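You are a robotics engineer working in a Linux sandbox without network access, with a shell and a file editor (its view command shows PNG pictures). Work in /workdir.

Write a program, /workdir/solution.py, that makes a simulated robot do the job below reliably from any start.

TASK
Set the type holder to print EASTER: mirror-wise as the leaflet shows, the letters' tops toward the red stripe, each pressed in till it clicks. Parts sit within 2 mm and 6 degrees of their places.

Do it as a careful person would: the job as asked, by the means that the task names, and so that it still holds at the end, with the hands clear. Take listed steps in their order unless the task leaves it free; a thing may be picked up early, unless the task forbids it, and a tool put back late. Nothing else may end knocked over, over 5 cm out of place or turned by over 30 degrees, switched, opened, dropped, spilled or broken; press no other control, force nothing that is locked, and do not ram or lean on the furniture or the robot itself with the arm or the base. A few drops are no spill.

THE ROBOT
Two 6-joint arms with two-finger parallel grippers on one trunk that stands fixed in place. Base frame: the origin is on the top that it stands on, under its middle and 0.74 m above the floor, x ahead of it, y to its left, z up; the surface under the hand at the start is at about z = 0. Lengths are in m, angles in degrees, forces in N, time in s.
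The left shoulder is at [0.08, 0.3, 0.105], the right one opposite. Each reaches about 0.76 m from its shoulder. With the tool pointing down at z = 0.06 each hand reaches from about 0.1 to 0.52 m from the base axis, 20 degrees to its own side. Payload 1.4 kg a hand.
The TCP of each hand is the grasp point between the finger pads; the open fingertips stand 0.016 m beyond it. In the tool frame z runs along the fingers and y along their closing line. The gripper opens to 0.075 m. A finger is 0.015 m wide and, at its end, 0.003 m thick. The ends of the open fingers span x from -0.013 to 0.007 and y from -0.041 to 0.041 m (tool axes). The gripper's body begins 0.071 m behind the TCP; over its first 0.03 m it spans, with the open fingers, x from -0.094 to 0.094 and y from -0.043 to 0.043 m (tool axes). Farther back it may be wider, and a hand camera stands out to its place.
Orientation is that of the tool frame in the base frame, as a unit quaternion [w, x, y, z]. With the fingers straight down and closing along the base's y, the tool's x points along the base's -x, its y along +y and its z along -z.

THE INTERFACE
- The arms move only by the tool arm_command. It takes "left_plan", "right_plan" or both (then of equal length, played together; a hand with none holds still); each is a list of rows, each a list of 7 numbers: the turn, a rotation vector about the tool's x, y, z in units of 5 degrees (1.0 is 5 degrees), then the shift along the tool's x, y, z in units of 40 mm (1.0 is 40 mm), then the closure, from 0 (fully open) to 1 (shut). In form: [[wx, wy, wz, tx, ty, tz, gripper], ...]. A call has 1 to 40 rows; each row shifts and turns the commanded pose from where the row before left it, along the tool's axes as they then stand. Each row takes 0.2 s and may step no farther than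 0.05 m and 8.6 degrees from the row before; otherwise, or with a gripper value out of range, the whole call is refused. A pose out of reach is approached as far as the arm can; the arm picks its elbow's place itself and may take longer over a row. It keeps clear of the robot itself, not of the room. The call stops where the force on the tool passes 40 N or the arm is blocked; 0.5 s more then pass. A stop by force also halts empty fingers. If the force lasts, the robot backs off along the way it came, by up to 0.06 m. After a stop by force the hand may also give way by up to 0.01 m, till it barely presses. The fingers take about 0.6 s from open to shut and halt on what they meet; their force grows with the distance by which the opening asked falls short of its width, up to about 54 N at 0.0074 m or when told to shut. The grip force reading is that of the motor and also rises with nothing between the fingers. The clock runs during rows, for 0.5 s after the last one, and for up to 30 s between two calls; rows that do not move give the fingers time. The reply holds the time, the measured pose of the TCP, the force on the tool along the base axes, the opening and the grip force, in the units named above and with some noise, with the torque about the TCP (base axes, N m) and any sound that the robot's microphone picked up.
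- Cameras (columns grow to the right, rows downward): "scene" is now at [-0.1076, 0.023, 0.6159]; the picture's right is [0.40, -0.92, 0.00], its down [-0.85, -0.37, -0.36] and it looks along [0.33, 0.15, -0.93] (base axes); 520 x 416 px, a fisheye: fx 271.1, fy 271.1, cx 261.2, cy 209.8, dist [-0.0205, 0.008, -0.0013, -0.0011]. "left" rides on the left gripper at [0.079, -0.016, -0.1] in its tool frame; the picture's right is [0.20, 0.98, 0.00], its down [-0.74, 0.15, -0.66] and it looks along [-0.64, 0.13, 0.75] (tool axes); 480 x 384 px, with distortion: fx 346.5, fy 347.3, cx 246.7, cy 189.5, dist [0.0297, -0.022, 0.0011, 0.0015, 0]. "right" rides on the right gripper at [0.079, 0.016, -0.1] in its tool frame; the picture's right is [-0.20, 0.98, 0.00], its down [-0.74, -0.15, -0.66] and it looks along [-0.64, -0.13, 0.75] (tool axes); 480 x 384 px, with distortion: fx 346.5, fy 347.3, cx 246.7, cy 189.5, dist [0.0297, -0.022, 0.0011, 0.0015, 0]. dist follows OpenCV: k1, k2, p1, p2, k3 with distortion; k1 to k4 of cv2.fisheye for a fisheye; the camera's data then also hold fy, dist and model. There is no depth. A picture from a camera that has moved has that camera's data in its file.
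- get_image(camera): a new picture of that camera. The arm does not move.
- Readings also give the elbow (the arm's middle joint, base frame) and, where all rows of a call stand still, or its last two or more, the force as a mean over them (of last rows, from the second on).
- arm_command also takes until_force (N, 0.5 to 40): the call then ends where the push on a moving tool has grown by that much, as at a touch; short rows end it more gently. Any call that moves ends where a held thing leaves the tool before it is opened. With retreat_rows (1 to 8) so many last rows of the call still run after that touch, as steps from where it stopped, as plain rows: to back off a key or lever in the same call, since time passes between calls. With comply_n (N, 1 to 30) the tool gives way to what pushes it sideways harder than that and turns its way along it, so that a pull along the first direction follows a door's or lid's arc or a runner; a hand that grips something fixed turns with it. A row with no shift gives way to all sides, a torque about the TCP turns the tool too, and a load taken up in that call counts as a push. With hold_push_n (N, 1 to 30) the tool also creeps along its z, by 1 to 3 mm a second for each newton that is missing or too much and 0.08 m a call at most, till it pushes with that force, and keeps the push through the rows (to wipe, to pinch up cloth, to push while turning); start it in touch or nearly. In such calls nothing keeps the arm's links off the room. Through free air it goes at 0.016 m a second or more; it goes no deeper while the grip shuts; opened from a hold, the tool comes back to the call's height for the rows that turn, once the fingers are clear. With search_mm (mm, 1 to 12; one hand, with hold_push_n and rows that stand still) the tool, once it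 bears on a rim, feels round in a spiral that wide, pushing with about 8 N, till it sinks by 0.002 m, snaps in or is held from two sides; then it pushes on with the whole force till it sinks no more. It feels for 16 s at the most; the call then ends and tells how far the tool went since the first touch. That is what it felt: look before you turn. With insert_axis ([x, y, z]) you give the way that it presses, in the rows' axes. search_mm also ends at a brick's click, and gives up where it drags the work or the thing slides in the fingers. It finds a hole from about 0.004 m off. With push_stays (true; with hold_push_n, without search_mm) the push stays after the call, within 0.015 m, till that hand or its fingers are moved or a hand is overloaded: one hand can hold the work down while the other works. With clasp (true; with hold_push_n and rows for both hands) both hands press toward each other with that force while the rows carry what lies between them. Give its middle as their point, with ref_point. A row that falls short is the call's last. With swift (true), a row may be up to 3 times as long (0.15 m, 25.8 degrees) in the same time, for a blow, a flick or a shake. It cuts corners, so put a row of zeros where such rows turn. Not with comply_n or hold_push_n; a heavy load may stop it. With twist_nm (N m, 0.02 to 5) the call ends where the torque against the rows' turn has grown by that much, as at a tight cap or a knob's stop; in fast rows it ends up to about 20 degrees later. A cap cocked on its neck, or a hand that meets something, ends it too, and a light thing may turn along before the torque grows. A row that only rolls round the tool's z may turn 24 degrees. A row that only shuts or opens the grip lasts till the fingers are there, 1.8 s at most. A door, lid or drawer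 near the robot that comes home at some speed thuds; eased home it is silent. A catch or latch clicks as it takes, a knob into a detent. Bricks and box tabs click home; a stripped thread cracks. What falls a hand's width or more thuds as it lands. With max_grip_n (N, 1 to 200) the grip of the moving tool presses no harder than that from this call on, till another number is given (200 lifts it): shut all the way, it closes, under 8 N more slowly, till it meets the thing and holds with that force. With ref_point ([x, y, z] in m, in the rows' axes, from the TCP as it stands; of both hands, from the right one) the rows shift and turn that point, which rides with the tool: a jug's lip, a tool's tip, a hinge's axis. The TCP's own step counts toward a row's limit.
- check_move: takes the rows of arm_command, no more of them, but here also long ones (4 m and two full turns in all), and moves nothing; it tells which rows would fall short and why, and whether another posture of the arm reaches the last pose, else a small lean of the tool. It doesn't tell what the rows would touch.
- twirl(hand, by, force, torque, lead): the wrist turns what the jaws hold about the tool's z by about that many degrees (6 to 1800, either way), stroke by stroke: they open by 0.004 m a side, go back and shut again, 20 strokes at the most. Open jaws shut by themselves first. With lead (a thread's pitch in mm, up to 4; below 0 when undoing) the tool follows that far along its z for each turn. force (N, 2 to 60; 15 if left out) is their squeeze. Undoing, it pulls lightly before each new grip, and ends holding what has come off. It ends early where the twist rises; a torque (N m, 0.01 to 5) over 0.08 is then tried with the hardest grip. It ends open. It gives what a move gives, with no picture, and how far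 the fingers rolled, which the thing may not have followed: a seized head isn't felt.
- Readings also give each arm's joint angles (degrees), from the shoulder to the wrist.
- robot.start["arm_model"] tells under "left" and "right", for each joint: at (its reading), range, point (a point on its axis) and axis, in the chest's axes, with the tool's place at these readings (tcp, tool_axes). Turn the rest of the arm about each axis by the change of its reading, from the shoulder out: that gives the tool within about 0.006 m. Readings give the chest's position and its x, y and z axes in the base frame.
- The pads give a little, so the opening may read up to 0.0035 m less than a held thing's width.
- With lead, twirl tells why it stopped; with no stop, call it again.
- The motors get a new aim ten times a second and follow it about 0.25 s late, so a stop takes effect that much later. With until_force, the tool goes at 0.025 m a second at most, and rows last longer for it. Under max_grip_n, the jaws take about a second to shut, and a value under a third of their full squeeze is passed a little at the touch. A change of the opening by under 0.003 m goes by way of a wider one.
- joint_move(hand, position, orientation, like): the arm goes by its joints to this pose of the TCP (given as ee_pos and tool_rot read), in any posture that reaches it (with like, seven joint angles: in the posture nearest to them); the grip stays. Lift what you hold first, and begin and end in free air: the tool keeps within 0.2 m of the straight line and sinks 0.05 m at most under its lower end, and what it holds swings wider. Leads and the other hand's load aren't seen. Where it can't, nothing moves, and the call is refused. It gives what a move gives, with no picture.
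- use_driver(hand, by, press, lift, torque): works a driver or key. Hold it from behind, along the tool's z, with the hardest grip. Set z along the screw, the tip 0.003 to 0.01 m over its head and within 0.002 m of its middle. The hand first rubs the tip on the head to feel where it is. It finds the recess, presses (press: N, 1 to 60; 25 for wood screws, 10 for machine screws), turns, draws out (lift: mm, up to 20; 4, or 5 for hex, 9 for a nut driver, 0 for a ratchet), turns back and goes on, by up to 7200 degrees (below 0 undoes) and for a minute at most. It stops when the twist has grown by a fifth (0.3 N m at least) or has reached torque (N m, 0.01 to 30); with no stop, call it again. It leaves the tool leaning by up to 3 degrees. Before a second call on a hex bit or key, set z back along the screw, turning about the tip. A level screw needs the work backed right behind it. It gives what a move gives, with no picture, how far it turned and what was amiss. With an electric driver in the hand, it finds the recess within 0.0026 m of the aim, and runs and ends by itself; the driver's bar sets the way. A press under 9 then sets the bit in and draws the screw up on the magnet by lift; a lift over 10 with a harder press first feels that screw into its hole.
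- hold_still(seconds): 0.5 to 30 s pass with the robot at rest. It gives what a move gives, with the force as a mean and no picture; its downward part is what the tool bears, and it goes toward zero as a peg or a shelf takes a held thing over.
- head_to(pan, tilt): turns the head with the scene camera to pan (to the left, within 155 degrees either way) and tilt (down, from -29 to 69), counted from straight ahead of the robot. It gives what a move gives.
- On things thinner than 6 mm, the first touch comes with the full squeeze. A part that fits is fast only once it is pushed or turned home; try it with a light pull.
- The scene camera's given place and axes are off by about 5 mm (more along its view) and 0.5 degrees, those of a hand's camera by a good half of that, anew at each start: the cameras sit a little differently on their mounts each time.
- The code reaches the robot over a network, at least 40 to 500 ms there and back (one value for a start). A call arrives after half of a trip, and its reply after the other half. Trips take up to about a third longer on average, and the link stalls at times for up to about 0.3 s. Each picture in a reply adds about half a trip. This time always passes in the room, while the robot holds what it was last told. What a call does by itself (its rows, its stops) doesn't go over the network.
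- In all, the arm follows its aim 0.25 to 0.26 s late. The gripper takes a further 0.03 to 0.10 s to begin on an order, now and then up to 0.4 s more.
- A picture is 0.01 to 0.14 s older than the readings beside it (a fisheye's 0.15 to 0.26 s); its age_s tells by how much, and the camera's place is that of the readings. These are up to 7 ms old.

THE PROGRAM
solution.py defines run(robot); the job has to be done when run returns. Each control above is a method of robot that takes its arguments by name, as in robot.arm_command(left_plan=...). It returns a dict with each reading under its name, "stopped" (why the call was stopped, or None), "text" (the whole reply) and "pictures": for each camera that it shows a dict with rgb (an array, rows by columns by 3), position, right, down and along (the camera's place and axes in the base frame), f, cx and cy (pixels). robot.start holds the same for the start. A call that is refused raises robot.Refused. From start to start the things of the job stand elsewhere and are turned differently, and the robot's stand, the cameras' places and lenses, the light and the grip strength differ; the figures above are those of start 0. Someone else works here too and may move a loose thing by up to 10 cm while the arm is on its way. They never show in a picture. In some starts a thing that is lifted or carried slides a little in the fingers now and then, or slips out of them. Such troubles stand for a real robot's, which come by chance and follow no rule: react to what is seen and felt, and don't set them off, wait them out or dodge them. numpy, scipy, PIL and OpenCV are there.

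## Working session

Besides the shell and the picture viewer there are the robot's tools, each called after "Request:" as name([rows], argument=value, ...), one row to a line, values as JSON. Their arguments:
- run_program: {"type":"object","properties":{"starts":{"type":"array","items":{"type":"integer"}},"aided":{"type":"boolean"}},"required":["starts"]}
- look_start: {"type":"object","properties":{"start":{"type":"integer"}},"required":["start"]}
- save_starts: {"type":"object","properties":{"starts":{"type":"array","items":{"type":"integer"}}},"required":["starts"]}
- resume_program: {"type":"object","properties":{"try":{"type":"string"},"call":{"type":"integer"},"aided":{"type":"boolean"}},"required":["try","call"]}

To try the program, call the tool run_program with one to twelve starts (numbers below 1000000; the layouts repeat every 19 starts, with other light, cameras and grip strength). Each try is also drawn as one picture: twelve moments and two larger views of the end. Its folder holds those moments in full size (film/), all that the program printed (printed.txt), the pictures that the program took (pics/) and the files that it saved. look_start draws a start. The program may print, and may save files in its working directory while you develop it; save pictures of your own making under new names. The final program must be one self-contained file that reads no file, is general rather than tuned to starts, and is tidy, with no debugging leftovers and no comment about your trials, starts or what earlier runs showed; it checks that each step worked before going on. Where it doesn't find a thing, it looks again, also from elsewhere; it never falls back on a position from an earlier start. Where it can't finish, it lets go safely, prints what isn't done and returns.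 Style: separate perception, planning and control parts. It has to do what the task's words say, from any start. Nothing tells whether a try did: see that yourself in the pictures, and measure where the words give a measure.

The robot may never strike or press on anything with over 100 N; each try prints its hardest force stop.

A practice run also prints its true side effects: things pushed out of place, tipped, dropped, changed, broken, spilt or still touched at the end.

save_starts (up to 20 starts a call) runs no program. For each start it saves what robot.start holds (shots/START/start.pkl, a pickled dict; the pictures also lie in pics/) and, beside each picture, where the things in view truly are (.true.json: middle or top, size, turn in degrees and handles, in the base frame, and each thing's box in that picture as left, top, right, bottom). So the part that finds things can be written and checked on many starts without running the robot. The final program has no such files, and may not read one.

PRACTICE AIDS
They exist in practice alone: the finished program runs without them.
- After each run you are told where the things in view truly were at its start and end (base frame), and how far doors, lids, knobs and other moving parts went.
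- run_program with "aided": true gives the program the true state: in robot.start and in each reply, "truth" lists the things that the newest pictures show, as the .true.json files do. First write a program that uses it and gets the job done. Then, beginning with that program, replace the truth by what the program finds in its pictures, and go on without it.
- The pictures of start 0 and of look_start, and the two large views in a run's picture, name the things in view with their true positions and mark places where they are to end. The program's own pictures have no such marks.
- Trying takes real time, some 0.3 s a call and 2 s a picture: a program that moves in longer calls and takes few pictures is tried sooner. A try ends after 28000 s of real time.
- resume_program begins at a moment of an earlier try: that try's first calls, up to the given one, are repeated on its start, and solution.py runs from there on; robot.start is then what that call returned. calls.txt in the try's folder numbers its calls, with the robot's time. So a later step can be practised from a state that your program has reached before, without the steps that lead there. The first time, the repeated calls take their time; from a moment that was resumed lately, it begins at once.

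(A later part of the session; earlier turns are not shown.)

```bash
cd /workdir; ls; ls dev; wc -l dev/p*.py; cat dev/build.sh; ls runs | tail -20
```

```text
dev
pics
runs
shots
solution.py
start0
view
build.sh
cam0.py
common.py
dbg.py
e1.py
e2.py
e3.py
e4.py
e5.py
e6.py
e7.py
e8.py
ed.py
lib0.py
lib1.py
lib2.py
m1.py
mont.py
old_p1.txt
old_p7.txt
ov.py
ov2.py
p0_doc.py
p1_geometry.py
p2_models.py
p3_perception.py
p4_scene.py
p5_arm.py
p6_plan.py
p7_control.py
scenes.pkl
sum.py
t1.py
t10.py
t11.py
t12.py
t13.py
t14.py
t15.py
t16.py
t17.py
t18.py
t2.py
t3.py
t4.py
t5.py
t6.py
t7.py
t8.py
t9.py
tri.py
    9 dev/p0_doc.py
  142 dev/p1_geometry.py
  306 dev/p2_models.py
  436 dev/p3_perception.py
   70 dev/p4_scene.py
   71 dev/p5_arm.py
  244 dev/p6_plan.py
  538 dev/p7_control.py
 1816 total
cd /workdir; python3 - "$@" <<'PY'
import sys,glob
parts=[open(f).read().strip('\n') for f in sorted(glob.glob('dev/p[0-9]_*.py'))]+[open('dev/'+a+'.py').read() for a in sys.argv[1:]]
s='\n\n\n'.join(parts).replace('"""\n\n\nimport','"""\n\nimport')+'\n'
compile(s,'solution.py','exec'); open('solution.py','w').write(s)
PY
003_start1
004_start1
005_start0
005_start12
005_start6
005_start7
006_start18
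007_start0
008_start0
009_start0
010_start0
011_start4
012_start0
012_start1
012_start2
013_start10
013_start17
013_start3
013_start7
013_start8
```

```bash
cd /workdir/dev; cat p0_doc.py p1_*.py p2_*.py
```

```text
"""Sets a word in a type holder with two arms.

The scene camera finds the holder and the letter blocks roughly. Each hand learns its own errors
from a few looks at the holder, and measures a block by fitting its shape to the hand's picture.
A block that can't be seated as it lies is put down and taken anew. It goes into its slot corner
first, slides along the rim till the walls guide it, and is pressed till it clicks.

The parts, in this order: geometry, shapes, the state of the table, perception, planning, control.
"""
import functools
import itertools
from dataclasses import dataclass, field

import cv2
import numpy as np
from scipy import ndimage
from scipy.optimize import least_squares
from scipy.spatial.transform import Rotation

# ======================================================================================
# Geometry. Poses are 4 x 4 matrices or arrays of them; lengths are in m, angles in degrees.
# ======================================================================================

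MM = 0.001
X, Y, Z = np.eye(3)


def unit(vectors):
    vectors = np.asarray(vectors, float)
    return vectors / np.maximum(np.linalg.norm(vectors, axis=-1, keepdims=True), 1e-12)


def pose_of(rotation=np.eye(3), position=(0, 0, 0)):
    pose = np.zeros(np.broadcast_shapes(np.shape(rotation)[:-2], np.shape(position)[:-1]) + (4, 4))
    pose[..., :3, :3], pose[..., :3, 3], pose[..., 3, 3] = rotation, position, 1
    return pose


def shift(offset):
    return pose_of(position=offset)


def turn(axis, degrees, about=(0, 0, 0)):
    cross, angle = np.cross(np.eye(3), axis), np.radians(degrees)[..., None, None]
    rotation = np.eye(3) + np.sin(angle) * cross + (1 - np.cos(angle)) * (cross @ cross)
    return pose_of(rotation, about - rotation @ about)


def inverse(pose):
    rotation = np.swapaxes(pose[..., :3, :3], -1, -2)
    return pose_of(rotation, -(rotation @ pose[..., :3, 3:])[..., 0])


def apply(pose, points):
    offset = pose[..., None, :3, 3] if np.ndim(points) > 1 else pose[..., :3, 3]
    return np.asarray(points, float) @ np.swapaxes(pose[..., :3, :3], -1, -2) + offset


def twist_pose(twist):
    """The pose for a rotation vector (radians) and a shift."""
    return pose_of(cv2.Rodrigues(np.array(twist[:3], float))[0], twist[3:6])


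def pose_twist(pose):
    return np.concatenate([Rotation.from_matrix(pose[..., :3, :3]).as_rotvec(), pose[..., :3, 3]], -1)


def pose_gap(first, second):
    """Distance and angle between two poses."""
    twist = pose_twist(inverse(first) @ second)
    return np.linalg.norm(twist[..., 3:], axis=-1), np.degrees(np.linalg.norm(twist[..., :3], axis=-1))


def is_near(first, second, distance, angle):
    return bool(np.all(np.array(pose_gap(first, second)) < (distance, angle)))


def angle_about(axis, start, end):
    """The turn about axis that brings start nearest to end."""
    across = np.sum(start * end, -1) - np.sum(start * axis, -1) * np.sum(end * axis, -1)
    return np.degrees(np.arctan2(np.sum(np.cross(start, end) * axis, -1), across))


def wrap(degrees):
    return (degrees + 180) % 360 - 180


def levelled(pose, height):
    """The pose stood upright at a height."""
    return shift([*pose[:2, 3], height]) @ turn(Z, angle_about(Z, X, pose[:3, 0]))


def box_corners(low, high):
    return np.array(list(itertools.product(*zip(low, high))), float)


def tool_pose(position, yaw, pitch=0.0):
    """Fingers down; the hand's camera looks toward yaw, and the more steeply with more pitch."""
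    return shift(position) @ turn(Z, yaw) @ turn(Y, 180 + pitch)


class Kinematics:
    """One arm: a turntable, three parallel joints and a two-axis wrist."""

    def __init__(self, model, chest):
        moving = [i for i, axis in enumerate(model["axis"]) if np.any(axis)]
        self.at = np.array(model["at"])[moving]
        self.limits = np.array(model["range"])[moving]
        self.points = apply(chest, np.array(model["point"])[moving])
        self.axes = unit(np.array(model["axis"])[moving]) @ chest[:3, :3].T
        rotation = Rotation.from_matrix(np.array(model["tool_axes"]).T).as_matrix()
        self.tool = chest @ pose_of(rotation, model["tcp"])
        self.wrist = self.points[5] + self.axes[5] * ((self.points[4] - self.points[5]) @ self.axes[5])

    def links(self, joints):
        """How far each link has moved from the model's posture."""
        angles = np.moveaxis(joints - self.at, -1, 0)
        return list(itertools.accumulate(map(turn, self.axes, angles, self.points), np.matmul))

    def forward(self, joints):
        return self.links(joints)[-1] @ self.tool

    def solve(self, tool):
        """The joint angles for a pose of the tool, elbow up; NaN where it is too far off."""
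        points, axes, normal = self.points, self.axes, self.axes[1]
        motion = tool @ inverse(self.tool)
        swing = angle_about(axes[0], self.wrist - points[0], apply(motion, self.wrist) - points[0])
        motion = turn(axes[0], -swing, points[0]) @ motion
        roll_axis = motion[..., :3, :3] @ axes[5]
        pitch = angle_about(normal, axes[5], roll_axis)
        pitched = turn(normal, pitch)
        bend = angle_about(apply(pitched, axes[4]), apply(pitched, axes[5]), roll_axis)
        rest = turn(axes[4], -bend) @ inverse(pitched) @ motion
        roll = angle_about(axes[5], axes[4], rest[..., :3, :3] @ axes[4])

        span = apply(motion, self.wrist) + apply(pitched, points[3] - self.wrist) - points[1]
        upper, fore = points[2] - points[1], points[3] - points[2]
        a, b, c = (np.linalg.norm(side, axis=-1) for side in (upper, fore, span))
        cosine = (c * c - a * a - b * b) / (2 * a * b)
        elbow = np.degrees(np.arccos(np.where(np.abs(cosine) < 1, cosine, np.nan)))
        elbow -= angle_about(normal, upper, fore)
        shoulder = angle_about(normal, upper + apply(turn(normal, elbow), fore), span)
        return wrap(self.at + np.stack([swing, shoulder, elbow, pitch - shoulder - elbow, bend, roll], -1))

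    def margin(self, joints):
        """How many degrees the joint nearest to its end has left; a stretched arm counts as at an end."""
        room = np.minimum(joints - self.limits[:, 0], self.limits[:, 1] - joints).min(-1)
        upper, fore = np.diff(self.points[1:4], axis=0)
        bend = np.radians(joints[..., 2] - self.at[2] + angle_about(self.axes[1], upper, fore))
        reserve = 2 * np.linalg.norm(upper) * (1 - np.cos(bend / 2))
        return np.nan_to_num(np.minimum(room, reserve / (2 * MM) - 3), nan=-90.0)
# ======================================================================================
# The shapes of the things and of the hand.
# ======================================================================================


@dataclass
class Edges:
    """Points on an object's edges; cue names the picture channel that rises toward inward, or is "any"."""

    points: np.ndarray
    along: np.ndarray
    inward: np.ndarray
    cue: np.ndarray

    def __add__(self, other):
        return Edges(*(np.concatenate(pair) for pair in zip(vars(self).values(), vars(other).values())))

    def __getitem__(self, chosen):
        return Edges(*(values[chosen] for values in vars(self).values()))

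    def shifted(self, offset):
        return Edges(self.points + offset, self.along, self.inward, self.cue)


def line_edges(start, end, inward, cue, spacing=1.5 * MM, trim=1.0 * MM):
    start, end = np.asarray(start, float), np.asarray(end, float)
    length, along = np.linalg.norm(end - start), unit(end - start)
    steps = np.linspace(trim, length - trim, max(2, int(length / spacing)))
    count = (len(steps), 1)
    return Edges(start + steps[:, None] * along, np.tile(along, count), np.tile(inward, count),
                 np.full(len(steps), cue, "U8"))


def rectangle_edges(centre, half_size, cue, sign=1, spacing=1.5 * MM):
    """A level rectangle whose cue is higher inside (sign 1) or outside (sign -1)."""
    corners = centre + np.array([[1, 1, 0], [-1, 1, 0], [-1, -1, 0], [1, -1, 0]]) * [*half_size, 0]
    sides = [line_edges(a, b, sign * unit(centre - (a + b) / 2), cue, spacing)
             for a, b in zip(corners, np.roll(corners, -1, 0))]
    return sum(sides[1:], sides[0])


# The holder's frame: origin in the middle of its top, y toward the red stripe, z up.
WORD = "EASTER"
HOLDER_HALF = np.array([95, 28]) * MM
HOLDER_HEIGHT = 22 * MM
BOARD_THICKNESS = 6 * MM
BOARD_HALF = np.array([280, 120]) * MM
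HOLDER_TOP = BOARD_THICKNESS + HOLDER_HEIGHT
SLOT_HALF = np.array([11.4, 14.4]) * MM
SLOT_DEPTH = 8 * MM
STRIPE_MIDDLE = np.array([0, 21.6, 0.1]) * MM
STRIPE_HALF = np.array([81, 3.5]) * MM
# Type is set from right to left, so that its print reads from left to right.
SLOT_MIDDLES = np.array([[27 * MM * ((len(WORD) - 1) / 2 - i), 0, 0] for i in range(len(WORD))])

STRIPE_EDGES = rectangle_edges(STRIPE_MIDDLE, STRIPE_HALF, "red", spacing=2 * MM)
HOLDER_EDGES = sum((rectangle_edges(middle, SLOT_HALF, "light", -1, 2.5 * MM) for middle in SLOT_MIDDLES),
                   STRIPE_EDGES + rectangle_edges(np.zeros(3), HOLDER_HALF, "light", spacing=2.5 * MM))

BOARD_EDGES = (rectangle_edges(np.zeros(3), BOARD_HALF, "grey", spacing=8 * MM)
               + rectangle_edges(np.zeros(3), BOARD_HALF, "dark", spacing=16 * MM))

# The leaflet's frame: origin in the middle of its foot, y toward its back.
LEAFLET_SIZE = np.array([420, 297]) * MM
LEAFLET_LEAN = 63
LEAFLET_EDGES = sum((line_edges(start, end, inward, cue, spacing=8 * MM) for cue in ("grey", "light")
                     for start, end, inward in (((-0.21, 0, 0), (0.21, 0, 0), Y), ((-0.21, 0, 0), (-0.22, 0.07, 0), X),
                                                ((0.21, 0, 0), (0.22, 0.07, 0), -X))), BOARD_EDGES[:0])

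# A block's frame: origin in its middle, y toward the letter's top, z out of the letter's face.
BLOCK_HALF = np.array([11, 14, 13.5]) * MM
BODY_BOX = (-BLOCK_HALF, np.array([11, 14, 10.55]) * MM)
PAD_BOX = (np.array([-10, -13, 10.55]) * MM, np.array([10, 13, 12.85]) * MM)
GLYPH_TOP = 13.65 * MM
STROKE_RADIUS = 1.4 * MM
BODY_ROUNDING = 0.5 * MM
BLOCK_CORNERS = box_corners(-BLOCK_HALF, BLOCK_HALF)
ROUGH_BLOCK_HALF = np.array([22, 22, 15]) * MM
# The six ways to rest, upright first.
RESTING = [np.eye(4), turn(Y, 90), turn(Y, -90), turn(X, 90), turn(X, -90), turn(Y, 180)]
LEANING = [turn(axis, angle) @ rest for rest in RESTING for axis in (X, Y) for angle in (-28, 28)]
# Body colours as log(red / green) and log(green / blue). Y and P are spare letters.
BODY_CHROMA = {"E": (0.17, 0.90), "A": (0.42, -0.14), "S": (-0.35, -0.30), "T": (-0.50, 0.63),
               "R": (0.25, -0.43), "Y": (0.88, 0.05), "P": (0.57, 0.57)}
WOOD_CHROMA = np.array([0.22, 0.39])


def arc(centre, radii, start, end):
    angles = np.radians(np.linspace(start, end, 20))
    return [tuple(point) for point in centre + radii * np.c_[np.cos(angles), np.sin(angles)]]


# The middle lines of the mirrored letters, in mm.
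GLYPHS = {
    "E": [[(-5, 9), (5, 9), (5, -9), (-5, -9)], [(5, 0), (-3.3, 0)]],
    "A": [[(-6.5, -9), (0, 9), (6.5, -9)], [(-4.5, -3.5), (4.5, -3.5)]],
    "S": [arc((0, 4.5), (5.1, 4.5), 152, -90) + arc((0, -4.5), (5.1, 4.5), 90, 332)[1:]],
    "T": [[(-6.3, 9), (6.3, 9)], [(0, 9), (0, -9)]],
    "R": [[(5, -9), (5, 9)] + arc((-0.3, 4.2), (5.2, 4.8), 90, 270) + [(5, -0.6)], [(0, -0.6), (-6, -9)]],
    "Y": [[(-6, 9), (0, 0), (6, 9)], [(0, 0), (0, -9)]],
    "P": [[(5, -9), (5, 9)] + arc((-0.3, 4), (5.2, 5), 90, 270) + [(5, -1)]],
}
TURNABLE = "S"  # reads the same after half a turn


def stroke_offsets(letter, points):
    """The way from the nearest middle line of a letter to each point."""
    lines = [np.array(stroke) * MM for stroke in GLYPHS[letter]]
    starts = np.concatenate([line[:-1] for line in lines])
    runs = np.concatenate([np.diff(line, axis=0) for line in lines])
    offsets = points[:, None] - starts
    offsets = offsets - np.clip(np.sum(offsets * runs, 2) / np.sum(runs * runs, 1), 0, 1)[..., None] * runs
    return offsets[np.arange(len(points)), np.argmin(np.linalg.norm(offsets, axis=2), 1)]


@functools.cache
def glyph_outline(letter):
    """Points on a letter's outline and their outward normals."""
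    grid = np.stack(np.meshgrid(*(np.arange(-half, half, 0.1 * MM) for half in PAD_BOX[1][:2])), -1)
    inked = np.linalg.norm(stroke_offsets(letter, grid.reshape(-1, 2)), axis=1) < STROKE_RADIUS
    contours = cv2.findContours(inked.reshape(grid.shape[:2]).astype(np.uint8), cv2.RETR_LIST,
                                cv2.CHAIN_APPROX_NONE)[0]
    columns, rows = np.concatenate([contour[::9, 0] for contour in contours]).T
    offsets = stroke_offsets(letter, grid[rows, columns])
    points = grid[rows, columns] - offsets + STROKE_RADIUS * unit(offsets)
    return np.pad(points, ((0, 0), (0, 1))), np.pad(unit(offsets), ((0, 0), (0, 1)))


@functools.cache
def glyph_probes(letter):
    """Pairs of points across a letter's outline: the ones on the letter, and the ones beside it."""
    points, normals = glyph_outline(letter)
    pairs = points + (GLYPH_TOP - 0.4 * MM) * Z + np.multiply.outer([-1.1 * MM, 1.3 * MM], normals)
    return pairs[:, np.linalg.norm(stroke_offsets(letter, pairs[1, :, :2]), axis=1) > STROKE_RADIUS + MM]


def glyph_edges(letter, eye):
    """The outline of the raised letter as it is seen from a point in the block's frame."""
    points, normals = glyph_outline(letter)
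    heights = np.where(normals @ eye > 0, PAD_BOX[1][2], GLYPH_TOP)
    return Edges(points + heights[:, None] * Z, np.cross(normals, Z), -normals, np.full(len(points), "dark", "U8"))


def face_shown(pose):
    """The cosine of the angle under which a camera sees the letter of a block at this pose."""
    return unit(inverse(pose)[:3, 3] - GLYPH_TOP * Z)[2]


def body_lines(letter, eye):
    """The outline and the creases of the coloured body, as seen from a point in the block's frame."""
    middle, half = np.mean(BODY_BOX, 0), (BODY_BOX[1] - BODY_BOX[0]) / 2
    for along, first, second in ((X, Y, Z), (Y, X, Z), (Z, X, Y)):
        for a, b in itertools.product((first, -first), (second, -second)):
            point = middle + (a + b) * half
            facing = unit(eye - point) @ np.array([a, b]).T
            if facing[1] > 0 and b[2] > 0:
                continue
            if facing.prod() < 0:
                outward = unit(np.cross(along, eye - point))
                outward, cue = outward * np.sign(outward @ (a + b)), letter
            elif facing.min() > 0.2:
                outward, cue = unit(a + b), "any"
            else:
                continue
            point = point + BODY_ROUNDING * (outward - a - b)
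            yield line_edges(point - along * half, point + along * half, -outward, cue, trim=2 * MM)


def pad_lines(letter, eye):
    """The edges of the pale pad under the letter, as seen from a point in the block's frame."""
    half = PAD_BOX[1]
    for outward, along in ((X, Y), (-X, Y), (Y, X), (-Y, X)):
        top, foot = (outward + Z) * half, outward * half + Z * PAD_BOX[0]
        side_shown, top_shown = unit(eye - top) @ np.array([outward, Z]).T
        if side_shown > 0.15 and eye[2] > foot[2]:
            yield line_edges(foot - along * half, foot + along * half, outward, letter)
        if side_shown > 0.5 and -0.7 * side_shown < top_shown < 0.2:
            yield line_edges(top - along * half, top + along * half, -Z, "any", spacing=MM)
        if side_shown < 0 and top_shown > 0.25:
            yield line_edges(top - along * half, top + along * half, -outward, "light")


def block_edges(letter, pose):
    """The edges that a camera sees of a block at this pose in its frame."""
    eye = inverse(pose)[:3, 3]
    lines = [*body_lines(letter, eye), *pad_lines(letter, eye)] + [glyph_edges(letter, eye)] * int(face_shown(pose) > 0.25)
    return sum(lines[1:], lines[0])


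def half_height(pose):
    """How far a block at this pose reaches below its middle."""
    return np.abs(pose[..., 2, :3]) @ BLOCK_HALF


def seated_pose(holder, slot):
    return holder @ shift(SLOT_MIDDLES[slot] + (BLOCK_HALF[2] - SLOT_DEPTH) * Z)


# A finger as cross-sections (z, least x, most x, inner y, outer y), y counted from its pad.
FINGER_SECTIONS = np.array([[16, -6, 7, 0, 3], [8, -13, 7, 0, 4], [-11, -36, 7, 0, 7.5],
                            [-48, -85, 8, 3, 27], [-62, -90, 8, 5, 27]]) * MM
FINGER_TIP = FINGER_SECTIONS[0, 0]
FINGER_APEX = np.array([6.5, 1.7, 15.8]) * MM  # the point of a finger that its camera sees outermost
FULL_OPENING = 75 * MM
HAND_BODY = (np.array([-92, -70, -100]) * MM, np.array([10, 70, -62]) * MM)
CAMERA_BODY = (np.array([-22, -22, -26]) * MM, np.array([22, 22, 0]) * MM)
WRIST_BODY = (np.array([-40, -35, -35]) * MM, np.array([115, 35, 90]) * MM)  # outward, sideways, up
# The robot's own fixed parts as boxes: the head's pole with its foot, and each arm's plate and turntable.
ROBOT_BOXES = [(shift([0, y, 0]) @ shift(x * X), np.array(half) * MM) for x, y, half in (
    (0, 0, (28, 28, 700)), (0, 0, (45, 45, 50)), (0.06, 0.3, (36, 100, 12)), (0.06, -0.3, (36, 100, 12)),
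    (0.06, 0.3, (40, 40, 140)), (0.06, -0.3, (40, 40, 140)))]


def finger_parts(opening):
    """The corners of convex pieces that make up both fingers, in the tool's frame."""
    parts = []
    for side in (1, -1):
        rings = [[[x, side * (opening / 2 + y), z] for x in (back, front) for y in (inner, outer)]
                 for z, back, front, inner, outer in FINGER_SECTIONS]
        parts += [np.array(lower + upper) for lower, upper in zip(rings, rings[1:])]
    return parts


@functools.cache
def hand_points(opening):
    """Points all over the edges of the fingers and of the gripper's body, in the tool's frame."""
    heights = np.r_[np.linspace(16, -11, 7), np.linspace(-17, -62, 7)] * MM
    sections = [np.interp(-heights, -FINGER_SECTIONS[:, 0], column) for column in FINGER_SECTIONS.T]
    fingers = [[x, side * (opening / 2 + y), z] for z, back, front, inner, outer in zip(*sections)
               for x in (back, front) for y in (inner, outer) for side in (1, -1)]
    return np.r_[fingers, box_grid(*HAND_BODY, (5, 6, 2))]


def box_grid(low, high, counts):
    return np.array(list(itertools.product(*map(np.linspace, low, high, counts))))


# ======================================================================================
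# What is known of the table.
# ======================================================================================


@dataclass(eq=False)
class Block:
    """A loose block. It is exact once a hand has seen it close up, and read if its letter showed."""

    letter: str
    pose: np.ndarray
    exact: bool = False
    read: bool = False
    quality: float = 0.0

    @property
    def place(self):
        return self.pose[:3, 3]


@dataclass
class World:
    """The poses of the holder, the board and the leaflet, the loose blocks and the filled slots."""

    holder: np.ndarray = None
    board: np.ndarray = None
    leaflet: np.ndarray = None
    blocks: list = field(default_factory=list)
    filled: set = field(default_factory=set)

    def supports(self):
        """The things on which a block may lie, as boxes: (pose of the middle, half size)."""
        boxes = [(shift(-Z), np.array([3, 3, 1]))]
        for top, half, height in ((self.board, BOARD_HALF, BOARD_THICKNESS), (self.holder, HOLDER_HALF, HOLDER_HEIGHT)):
            if top is not None:
                boxes.append((top @ shift(-height / 2 * Z), np.r_[half, height / 2]))
        return boxes + [(seated_pose(self.holder, slot), BLOCK_HALF) for slot in self.filled]

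    def obstacles(self, without=None):
        boxes = self.supports()
        boxes += [(block.pose, BLOCK_HALF if block.exact else ROUGH_BLOCK_HALF)
                  for block in self.blocks if block is not without]
        if self.leaflet is not None:
            half = np.r_[LEAFLET_SIZE / 2, 50 * MM]
            boxes.append((self.leaflet @ turn(X, LEAFLET_LEAN) @ shift(half * [0, 1, -1]), half + 4 * MM))
        return boxes

    def floor_height(self, points):
        return np.max([np.all(np.abs(apply(inverse(pose), points))[..., :2] < half[:2], -1) * (pose[2, 3] + half[2])
                       for pose, half in self.supports()], 0)

    def note(self, block):
        """Puts a block that was seen in place of what was thought to lie there."""
        self.forget(block.place, 20 * MM)
        self.blocks = [other for other in self.blocks if other.exact or other.letter != block.letter
                       or np.linalg.norm(other.place - block.place) > 35 * MM] + [block]

    def forget(self, place, radius):
        self.blocks = [block for block in self.blocks if np.linalg.norm((block.place - place)[:2]) > radius]


def clearances(boxes, points):
    """How far each cloud of points (the last two axes) keeps off each box."""
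    points, gaps = np.swapaxes(points, -1, -2).astype(np.float32), []
    for pose, half in boxes:
        back = inverse(pose).astype(np.float32)
        outside = np.abs(back[:3, :3] @ points + back[:3, 3:]) - np.float32(half)[:, None]
        gaps.append(outside.max(-2).min(-1))
    return np.stack(gaps, -1)
```

```bash
cd /workdir/dev; cat p3_*.py
```

```text
# ======================================================================================
# Perception.
# ======================================================================================

USUAL_WHITE = (0.04, 0.03)


class View:
    """One picture, with its lens, its colour channels and the pixels that something hides."""

    def __init__(self, picture, white=USUAL_WHITE):
        self.white = np.array(white, np.float32)
        self.rgb = picture["rgb"].astype(np.float32)
        axes = np.array([picture[name] for name in ("right", "down", "along")]).T
        self.read_pose = pose_of(Rotation.from_matrix(axes).as_matrix(), picture["position"])
        self.focal = np.array([picture["f"], picture.get("fy", picture["f"])])
        self.centre = np.array([picture["cx"], picture["cy"]])
        self.dist = np.array(picture.get("dist", np.zeros(5)), float)
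        self.fisheye = picture.get("model") == "fisheye"
        self.hidden = np.ones(self.rgb.shape[:2], np.uint8)
        self.hidden[3:-3, 3:-3] = 0
        self.channels = {}

    def project(self, points):
        """Pixels of points that are given in the camera's frame."""
        flat = points[..., :2] / np.maximum(points[..., 2:], 0.01)
        squared = np.sum(flat * flat, -1, keepdims=True)
        if self.fisheye:
            radius = np.sqrt(squared) + 1e-9
            angle = np.arctan(radius)
            flat = flat * angle * np.polyval([*self.dist[::-1], 1], angle ** 2) / radius
        else:
            k1, k2, p1, p2, k3 = self.dist
            squared = np.minimum(squared, 1.5)
            tangential = 2 * flat * (flat @ [p2, p1])[..., None] + squared * [p2, p1]
            flat = flat * np.polyval([k3, k2, k1, 1], squared) + tangential
        return flat * self.focal + self.centre

    def rays(self, pixels):
        """Directions of pixels in the camera's frame."""
        flat = ((np.asarray(pixels, float) - self.centre) / self.focal).reshape(-1, 1, 2)
        undistort = cv2.fisheye.undistortPoints if self.fisheye else cv2.undistortPoints
        flat = undistort(flat, np.eye(3), self.dist).reshape(-1, 2)
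        return unit(np.c_[flat, np.ones(len(flat))])

    def on_level(self, camera, pixels, height):
        """Where the rays of pixels meet a level plane, for a camera at this pose."""
        rays = self.rays(pixels) @ camera[:3, :3].T
        return camera[:3, 3] + rays * ((height - camera[2, 3]) / np.minimum(rays[:, 2:], -1e-3))

    def outline(self, points, grow=0):
        """The mask of a convex body with these corners (camera frame), grown by some pixels."""
        mask = np.zeros_like(self.hidden)
        hull = cv2.convexHull(np.round(np.clip(self.project(points), -4000, 4000)).astype(np.int32))
        cv2.fillConvexPoly(mask, hull, 1)
        if grow:
            cv2.polylines(mask, [hull], True, 1, 2 * grow)
        return mask

    def smooth(self):
        return cv2.GaussianBlur(self.rgb, (0, 0), 0.6)

    def chroma(self):
        return -np.diff(np.log(self.smooth + 12), axis=2) - self.white

    def channel(self, cue):
        """An image that is high where the picture is light, dark, grey, red or of a letter's colour."""
        if cue not in self.channels:
            if cue in BODY_CHROMA:
                hue = unit(BODY_CHROMA[cue])
                values = self.chroma @ hue - 0.7 * np.abs(self.chroma @ [-hue[1], hue[0]])
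            elif cue == "grey":
                values = -self.chroma @ unit(WOOD_CHROMA)
            elif cue == "any":
                values = 0.6 * np.log(self.smooth + 12)
            elif cue == "red":
                values = np.log(self.smooth + 25) @ [1, -0.5, -0.5]
            else:
                values = np.sqrt(self.smooth.mean(2) + 10) * {"light": 0.2, "dark": -0.2}[cue]
            self.channels[cue] = values.astype(np.float32)
        return self.channels[cue]

    def unlike_wood(self):
        share = np.clip(self.chroma @ WOOD_CHROMA / (WOOD_CHROMA @ WOOD_CHROMA), 0, 1)
        return np.clip((np.linalg.norm(self.chroma - share[..., None] * WOOD_CHROMA, axis=2) - 0.05) / 0.06, 0, 1)

    def likeness(self, letter):
        """From 0 to 1: whether each pixel has the colour of this letter's body."""
        colour = np.array(BODY_CHROMA[letter])
        hue = unit(colour)
        depth = self.chroma @ hue / np.linalg.norm(colour)
        off_hue = np.degrees(np.abs(np.arctan2(self.chroma @ [-hue[1], hue[0]], self.chroma @ hue)))
        likeness = np.clip((depth - 0.42) / 0.16, 0, 1) * np.clip((22 - off_hue) / 8, 0, 1) * self.unlike_wood
        return likeness.astype(np.float32)


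def sample(image, pixels):
    """An image's values at pixels that lie between the grid's points."""
    flat = np.asarray(pixels, np.float32).reshape(len(pixels), -1, 2)
    values = cv2.remap(image, flat, None, cv2.INTER_LINEAR, borderMode=cv2.BORDER_REPLICATE)
    return values.reshape(np.shape(pixels)[:-1] + image.shape[2:])


@dataclass
class Fit:
    """A pose in the camera's frame, with the share and the number of its edge points that were seen."""

    pose: np.ndarray
    support: float = 0.0
    count: int = 0


def projected_edges(view, edges, pose):
    """The pixels of edge points and the edges' inward normals in the picture."""
    pixels = view.project(apply(pose, edges.points))
    along, inward = (view.project(apply(pose, edges.points + 0.1 * MM * way)) - pixels for way in (edges.along, edges.inward))
    normals = unit(along)[:, ::-1] * [1, -1]
    return pixels, normals * np.where(np.sum(normals * inward, 1) < 0, -1, 1)[:, None]


def edge_rises(view, cues, pixels, normals, span):
    """How much each point's cue rises over a span along its normal, at each of its pixels (second axis)."""
    rises = np.zeros(pixels.shape[:2])
    for cue in set(cues):
        at, normal = pixels[cues == cue], normals[cues == cue, None]
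        rise = sum(way * sample(view.channel(cue), at + way * span / 2 * normal + aside * normal[..., ::-1] * [1, -1])
                   for way in (1, -1) for aside in (-1, 0, 1)) / 3
        rises[cues == cue] = np.linalg.norm(rise, axis=2) if cue == "any" else rise
    return rises


def find_edges(view, edges, pose, reach, hidden):
    """Looks across each visible edge point for the picture's edge, up to reach pixels away."""
    hidden = hidden.astype(np.float32)
    pixels, normals = projected_edges(view, edges, pose)
    usable = (sample(hidden, pixels) == 0) & ((edges.cue != "any") | (reach < 4.5))
    edges, pixels, normals = edges[usable], pixels[usable], normals[usable]
    if not len(pixels):
        return edges, pixels, normals, np.zeros(0)
    steps = np.arange(-reach - 0.5, reach + 0.6, 0.5)
    across = pixels[:, None] + steps[:, None] * normals[:, None]
    rise = edge_rises(view, edges.cue, across, normals, 2)
    before, middle, after = rise[:, :-2], rise[:, 1:-1], rise[:, 2:]
    offsets = steps[1:-1]
    peaks = (middle > before) & (middle >= after) & (middle > 0)
    peaks &= sample(hidden, across[:, 1:-1]) == 0
    best = np.arange(len(pixels)), np.argmax(peaks * middle * np.exp(-(offsets / reach) ** 2), 1)
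    bend = np.minimum(before[best] - 2 * middle[best] + after[best], -1e-6)
    offset = offsets[best[1]] + np.clip(0.25 * (before[best] - after[best]) / bend, -0.25, 0.25)
    strength = peaks[best] * np.clip((middle[best] - 0.02) / 0.1, 0, 1)
    return edges, pixels + offset[:, None] * normals, normals, strength


def fit_edges(view, edges_at, start, spread, reaches, hidden):
    """Moves a pose till the object's edges lie on the picture's.

    edges_at gives the edges for a pose; spread says how far the pose may be from start
    (turns and shifts along the object's axes).
    """
    pose = start
    stiffness = 1 / np.r_[np.radians(spread[:3]), spread[3:]]
    nudges = [twist_pose(1e-5 * axis) for axis in np.eye(6)]
    for reach in reaches:
        edges, found, normals, strength = find_edges(view, edges_at(pose), pose, reach, hidden)
        if np.sum(strength) < 8:
            return Fit(pose)

        def misses(at):
            return np.sum((view.project(apply(at, edges.points)) - found) * normals, 1)

        for scale in reach * np.array([0.6, 0.35, 0.25]):
            miss = misses(pose)
            slopes = np.array([misses(pose @ nudge) - miss for nudge in nudges]).T / 1e-5
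            weights = strength / (1 + (miss / scale) ** 2) ** 2 / (1 + scale) ** 2
            information = slopes.T * weights @ slopes
            pull = slopes.T @ (weights * miss) + stiffness ** 2 * pose_twist(inverse(start) @ pose)
            pose = pose @ twist_pose(-np.linalg.solve(information + np.diag(stiffness ** 2), pull))
    seen = (np.abs(misses(pose)) < 1) & (strength > 0.2)
    return Fit(pose, seen.mean(), int(seen.sum()))


def seated_mask(view, holder, slots, grow):
    """The pixels of the blocks in these slots; holder is the holder's pose in the camera's frame."""
    mask = np.zeros_like(view.hidden)
    for slot in slots:
        corners = apply(seated_pose(holder, slot), box_corners(SLOT_DEPTH * Z - BLOCK_HALF, BLOCK_HALF))
        mask |= view.outline(corners, grow)
    return mask


def holder_edges(view, filled, holder):
    """The holder's edges that the seated blocks leave in sight and, from close up, their letters."""
    pixels = view.project(apply(holder, HOLDER_EDGES.points))
    edges = HOLDER_EDGES[sample(seated_mask(view, holder, filled, 2), pixels) == 0]
    for slot in filled:
        middle = seated_pose(np.eye(4), slot)[:3, 3]
        eye = inverse(holder)[:3, 3] - middle
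        if STROKE_RADIUS * view.focal[0] / np.linalg.norm(eye) > 1.5:
            edges += glyph_edges(WORD[slot], eye)[::3].shifted(middle)
    return edges


def fit_holder(view, guess, doubt, filled=(), covered=0):
    """The holder's pose in the camera's frame, from a guess that may be off by doubt (m)."""
    spread = np.array([350, 350, 400, 1, 1, 1]) * min(doubt, 10 * MM)
    pixels = max(3.0, 2.5 * doubt * view.focal[0] / np.linalg.norm(guess[:3, 3]))
    edges_at, hidden = functools.partial(holder_edges, view, filled), view.hidden | covered
    start = fit_edges(view, lambda _: STRIPE_EDGES, guess, spread, np.geomspace(pixels, 2, 5),
                      hidden | seated_mask(view, guess, filled, 2)).pose
    slides = np.linspace(-1.5, 1.5, 1 + 2 * int(doubt / (3 * MM))) * doubt if doubt > 3 * MM else [0]
    starts = [start @ shift(slide * X) for slide in slides] + [guess] * bool(filled)
    fits = [fit_edges(view, edges_at, pose, spread, np.geomspace(min(pixels, 10), 1.5, 6), hidden) for pose in starts]
    best = max(fits, key=lambda fit: fit.count)
    return fit_edges(view, edges_at, best.pose, spread, (2.5, 1.5, 1.5), hidden)


def is_off_by_a_slot(view, fit, filled, covered):
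    """Whether the picture suits the holder better one slot along, as all slots look alike."""
    pitch = SLOT_MIDDLES[0] - SLOT_MIDDLES[1]
    rivals = [fit_edges(view, functools.partial(holder_edges, view, filled), fit.pose @ shift(way * pitch),
                        np.repeat([0.3, 0.5 * MM], 3), (1.5,), view.hidden | covered) for way in (1, -1)]
    return any(rival.count > fit.count + 8 and rival.support > fit.support for rival in rivals)


def white_point(view, holder):
    """The chroma of the grey holder, whose pose in the camera's frame is given."""
    rim = np.c_[np.linspace(-1, 1, 60) * 90 * MM, np.full(60, -21 * MM), np.zeros(60)]
    pixels = view.project(apply(holder, rim))
    pixels = pixels[(sample(view.hidden, pixels) == 0) & (sample(view.rgb, pixels).max(1) < 245)]
    return view.white + np.median(sample(view.chroma, pixels), 0) if len(pixels) > 15 else view.white


def hide_hand(view, tool, opening):
    """Marks the pixels of the hand's own parts; tool is the tool's pose in the camera's frame."""
    for part in finger_parts(opening) + [box_corners(*HAND_BODY)]:
        view.hidden |= view.outline(apply(tool, part), 3)


def locate_tool(view, tool, opening):
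    """Corrects the tool's pose in the frame of its camera by the two fingertips, or gives None."""
    apexes = apply(tool, [(FINGER_APEX + opening / 2 * Y) * [1, side, 1] for side in (1, -1)])
    grey = view.channel("dark") + 3 * view.channel("grey")
    steps = np.arange(-36, 36.1, 0.5)
    found = []
    for apex in apexes:
        pixel, inner = view.project(np.array([apex, apex - 10 * MM * tool[:3, 2]]))
        ahead = unit(pixel - inner)
        grid = pixel + steps[:, None, None] * ahead + steps[None, :, None] * (ahead[::-1] * [1, -1])
        patch = sample(grey, grid)
        finger, ground = np.percentile(patch[:30], 90), np.median(patch[-40:])
        labels = ndimage.label(patch > (finger + ground) / 2)[0]
        rows, columns = np.nonzero(labels == labels[0, np.argmax(ndimage.uniform_filter1d(patch[0], 15))])
        end = rows >= rows.max() - 3
        if finger - ground < 0.3 or np.ptp(columns[end]) > 24 or rows.max() > len(steps) - 10:
            return None
        found.append(grid[rows.max(), round(columns[end].mean())])
    solution = least_squares(lambda offset: (view.project(apexes + offset * MM) - found).ravel(), np.zeros(3))
    if np.abs(solution.fun).max() > 2.5 or np.linalg.norm(solution.x) > 12:
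        return None
    return shift(solution.x * MM) @ tool


def face_match(view, letter, pose):
    """From -1 to 1: whether the picture is darker on the letter than right beside it, in any light."""
    pixels = view.project(apply(pose, glyph_probes(letter)))
    shown = ~sample(view.hidden, pixels).any(0)
    if face_shown(pose) < 0.2 or shown.mean() < 0.4:
        return 0.0
    ink, pad = np.log(sample(view.smooth, pixels[:, shown]).mean(2) + 12)
    return np.mean(np.clip((pad - ink) / 0.3, -1, 1))


def reads_as(view, letter, pose):
    """Whether the letter shows at this pose, and better so than upside down."""
    match = face_match(view, letter, pose)
    return match > 0.75 and (letter in TURNABLE or match > face_match(view, letter, pose @ turn(Z, 180)) + 0.1)


def shows_letter(view, letter, seat):
    """Whether this letter sits at a seat, which is given in the camera's frame."""
    fit = fit_edges(view, lambda pose: glyph_edges(letter, inverse(pose)[:3, 3]), seat, np.repeat([1.0, 0.5 * MM], 3),
                    (3, 2, 1.5), view.hidden)
    return is_near(fit.pose, seat, 2 * MM, 6) and reads_as(view, letter, fit.pose)


def body_mask(view, pose, window):
    """The pixels of a window (two slices) that the coloured body of a block would fill."""
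    mask = np.zeros(view.hidden[window].shape, np.uint8)
    for box, value in ((BODY_BOX, 1), (PAD_BOX, 0))[:1 + (face_shown(pose) > 0)]:
        corners = view.project(apply(pose, box_corners(*box))) - (window[1].start, window[0].start)
        cv2.fillConvexPoly(mask, cv2.convexHull(np.round(corners * 8).astype(np.int32)), value, shift=3)
    return mask


def mask_middle(mask):
    moments = cv2.moments(mask)
    return np.array([moments["m10"], moments["m01"]]) / max(moments["m00"], 1e-6)


def fit_block(view, letter, guess, reach):
    """The block near a guess of its pose in the camera's frame, or None; reach is in pixels."""
    fit = fit_edges(view, functools.partial(block_edges, letter), guess, np.repeat([6, 4 * MM], 3),
                    np.geomspace(reach, 1.5, 6), view.hidden)
    if fit.count < 30 or fit.support < 0.55:
        return None
    quality = fit.support + (face_match(view, letter, fit.pose) - 0.5) * (face_shown(fit.pose) > 0.25)
    return Block(letter, fit.pose, True, reads_as(view, letter, fit.pose), quality)


def window_round(view, point):
    """The part of the picture (two slices) in which a block at a point of the camera's frame lies."""
    radius = 42 * MM * view.focal[0] / np.linalg.norm(point)
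    middle = np.clip(view.project(point)[::-1], 0, view.hidden.shape)
    return tuple(slice(max(0, int(at - radius)), int(at + radius)) for at in middle)


def slide_onto_edges(view, letter, pose, reach):
    """A block's pose shifted across the picture, by up to reach pixels, to where its edges suit best."""
    edges = block_edges(letter, pose)[::2]
    pixels, normals = projected_edges(view, edges, pose)
    slides = box_grid([-reach] * 2, [reach] * 2, [int(reach) + 1] * 2)
    tried = pixels[:, None] + slides
    suits = np.clip(edge_rises(view, edges.cue, tried, normals, 3) / 0.2, -1, 1) * (sample(view.hidden, tried) == 0)
    return shift(np.r_[slides[np.argmax(suits.sum(0))] / view.focal * pose[2, 3], 0]) @ pose


def follow_block(view, letter, guess, axis):
    """The block near where it was, though it may have slid, or turned about an axis; or None."""
    def exceeds(block, with_letter, without):
        return block is not None and block.quality > (with_letter if face_shown(block.pose) > 0.35 else without)

    found = [fit_block(view, letter, guess, 8)]
    if not exceeds(found[0], 1.2, 0.85):
        for angle in (0, 12, -12, 24, -24, 36, -36):
            start = slide_onto_edges(view, letter, turn(axis, angle, guess[:3, 3]) @ guess, 36)
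            found.append(fit_block(view, letter, start, 8))
    best = max(filter(None, found), key=lambda block: block.quality, default=None)
    return best if exceeds(best, 0.95, 0.62) else None


def settle_stand(block, sightings):
    """The block set on whichever face suits all these pictures, given as (view, camera), best."""
    def fits(pose):
        for view, camera in sightings:
            fit = fit_block(view, block.letter, slide_onto_edges(view, block.letter, inverse(camera) @ pose, 24), 8)
            if fit:
                yield Block(block.letter, camera @ fit.pose, True, fit.read, fit.quality)

    body = shift(np.mean(BODY_BOX, 0))
    rivals = [list(fits(block.pose @ body @ rest @ turn(Z, yaw) @ inverse(body))) for rest in RESTING for yaw in (0, 90, 180, 270)]
    best = max(rivals, key=lambda seen: sum(fit.quality for fit in seen))
    return max(best, key=lambda fit: (fit.read, fit.quality), default=block)


def recognise_block(view, camera, world, letter, blob):
    """The block that explains a blob of its colour in a hand's picture, or None."""
    middle, to_camera = mask_middle(blob), inverse(camera)
    start = view.on_level(camera, middle, 20 * MM)[0]
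    floor = world.floor_height(start)
    window = window_round(view, apply(to_camera, start))
    shown, observed = 1 - view.hidden[window], blob[window]

    def overlap(pose):
        predicted = body_mask(view, pose, window) & shown
        return np.sum(predicted & observed) / max(1, np.sum(predicted | observed))

    def guesses(rests):
        ranked = []
        for rest, yaw in itertools.product(range(len(rests)), range(0, 360, 10)):
            pose = turn(Z, yaw) @ rests[rest]
            height, aim = floor + half_height(pose), middle
            for _ in range(3):
                pose[:3, 3] = view.on_level(camera, aim, height)[0]
                aim = aim + mask_middle(observed) - mask_middle(body_mask(view, to_camera @ pose, window) & shown)
            guess = to_camera @ pose
            ranked.append((overlap(guess) + 0.3 * face_match(view, letter, guess), rest, yaw, guess))
        chosen = []
        for _, rest, yaw, guess in sorted(ranked, key=lambda item: -item[0]):
            if len(chosen) < 20 and not any(rest == other and abs(wrap(yaw - at)) < 25 for other, at, _ in chosen):
                chosen.append((rest, yaw, guess))
        return [guess for _, _, guess in chosen]

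    blocks = []
    for rests in (RESTING, LEANING):
        for guess in guesses(rests):
            block = fit_block(view, letter, guess, 8)
            if block and overlap(block.pose) > 0.55 and share_shown(view, block.pose) > 0.75:
                block.quality += overlap(block.pose)
                block.pose = camera @ block.pose
                afloat = abs(block.place[2] - half_height(block.pose) - world.floor_height(block.place))
                block.quality -= min(max(0, afloat - 7 * MM) / (50 * MM), 0.3)
                blocks.append(block)
                if block.quality > 2.2:
                    return block
        if letter not in WORD or any(block.quality > 1.7 for block in blocks):
            break
    return max(blocks, key=lambda block: block.quality, default=None)


def share_shown(view, pose):
    """How much of a block at this pose in the camera's frame is in the picture and not hidden."""
    return np.mean(sample(view.hidden, view.project(apply(pose, box_grid(-BLOCK_HALF, BLOCK_HALF, (4, 4, 4))))) == 0)


def coloured_blobs(view, letter, excluded):
    labels, count = ndimage.label(ndimage.binary_opening((view.likeness(letter) > 0.5) & (excluded == 0)))
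    sizes = np.bincount(labels.ravel())
    return [(labels == label).astype(np.uint8) for label in range(1, count + 1) if sizes[label] > 40]


def fixture_mask(view, camera, world, grow):
    """The pixels whose colours are not those of loose blocks: stripe, seated letters and leaflet."""
    holder = inverse(camera) @ world.holder
    stripe = STRIPE_MIDDLE + box_corners(-np.r_[STRIPE_HALF, 0], np.r_[STRIPE_HALF, 0])
    mask = view.outline(apply(holder, stripe), grow) | seated_mask(view, holder, world.filled, grow)
    if world.leaflet is not None:
        sheet = box_grid([-LEAFLET_SIZE[0] / 2, 10 * MM, 0], [LEAFLET_SIZE[0] / 2, LEAFLET_SIZE[1], 0], (12, 12, 1))
        sheet = apply(inverse(camera) @ world.leaflet @ turn(X, LEAFLET_LEAN), sheet)
        if np.any(sheet[:, 2] > 0.03):
            mask |= view.outline(sheet[sheet[:, 2] > 0.03])
    return mask


def blocks_in_view(view, camera, world, place, radius):
    """The loose blocks round a place in a hand's picture; those that show badly are rough."""
    blocks, excluded = [], view.hidden | fixture_mask(view, camera, world, 4)
    for letter in BODY_CHROMA:
        for blob in coloured_blobs(view, letter, excluded):
            rough = view.on_level(camera, mask_middle(blob), 20 * MM)[0]
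            area = blob.sum() * (np.linalg.norm(rough - camera[:3, 3]) / view.focal[0]) ** 2
            if 60 * MM * MM < area < 1800 * MM * MM and np.linalg.norm((rough - place)[:2]) < radius:
                blocks.append(recognise_block(view, camera, world, letter, blob))
    return sorted(filter(None, blocks), key=lambda block: block.quality)
```

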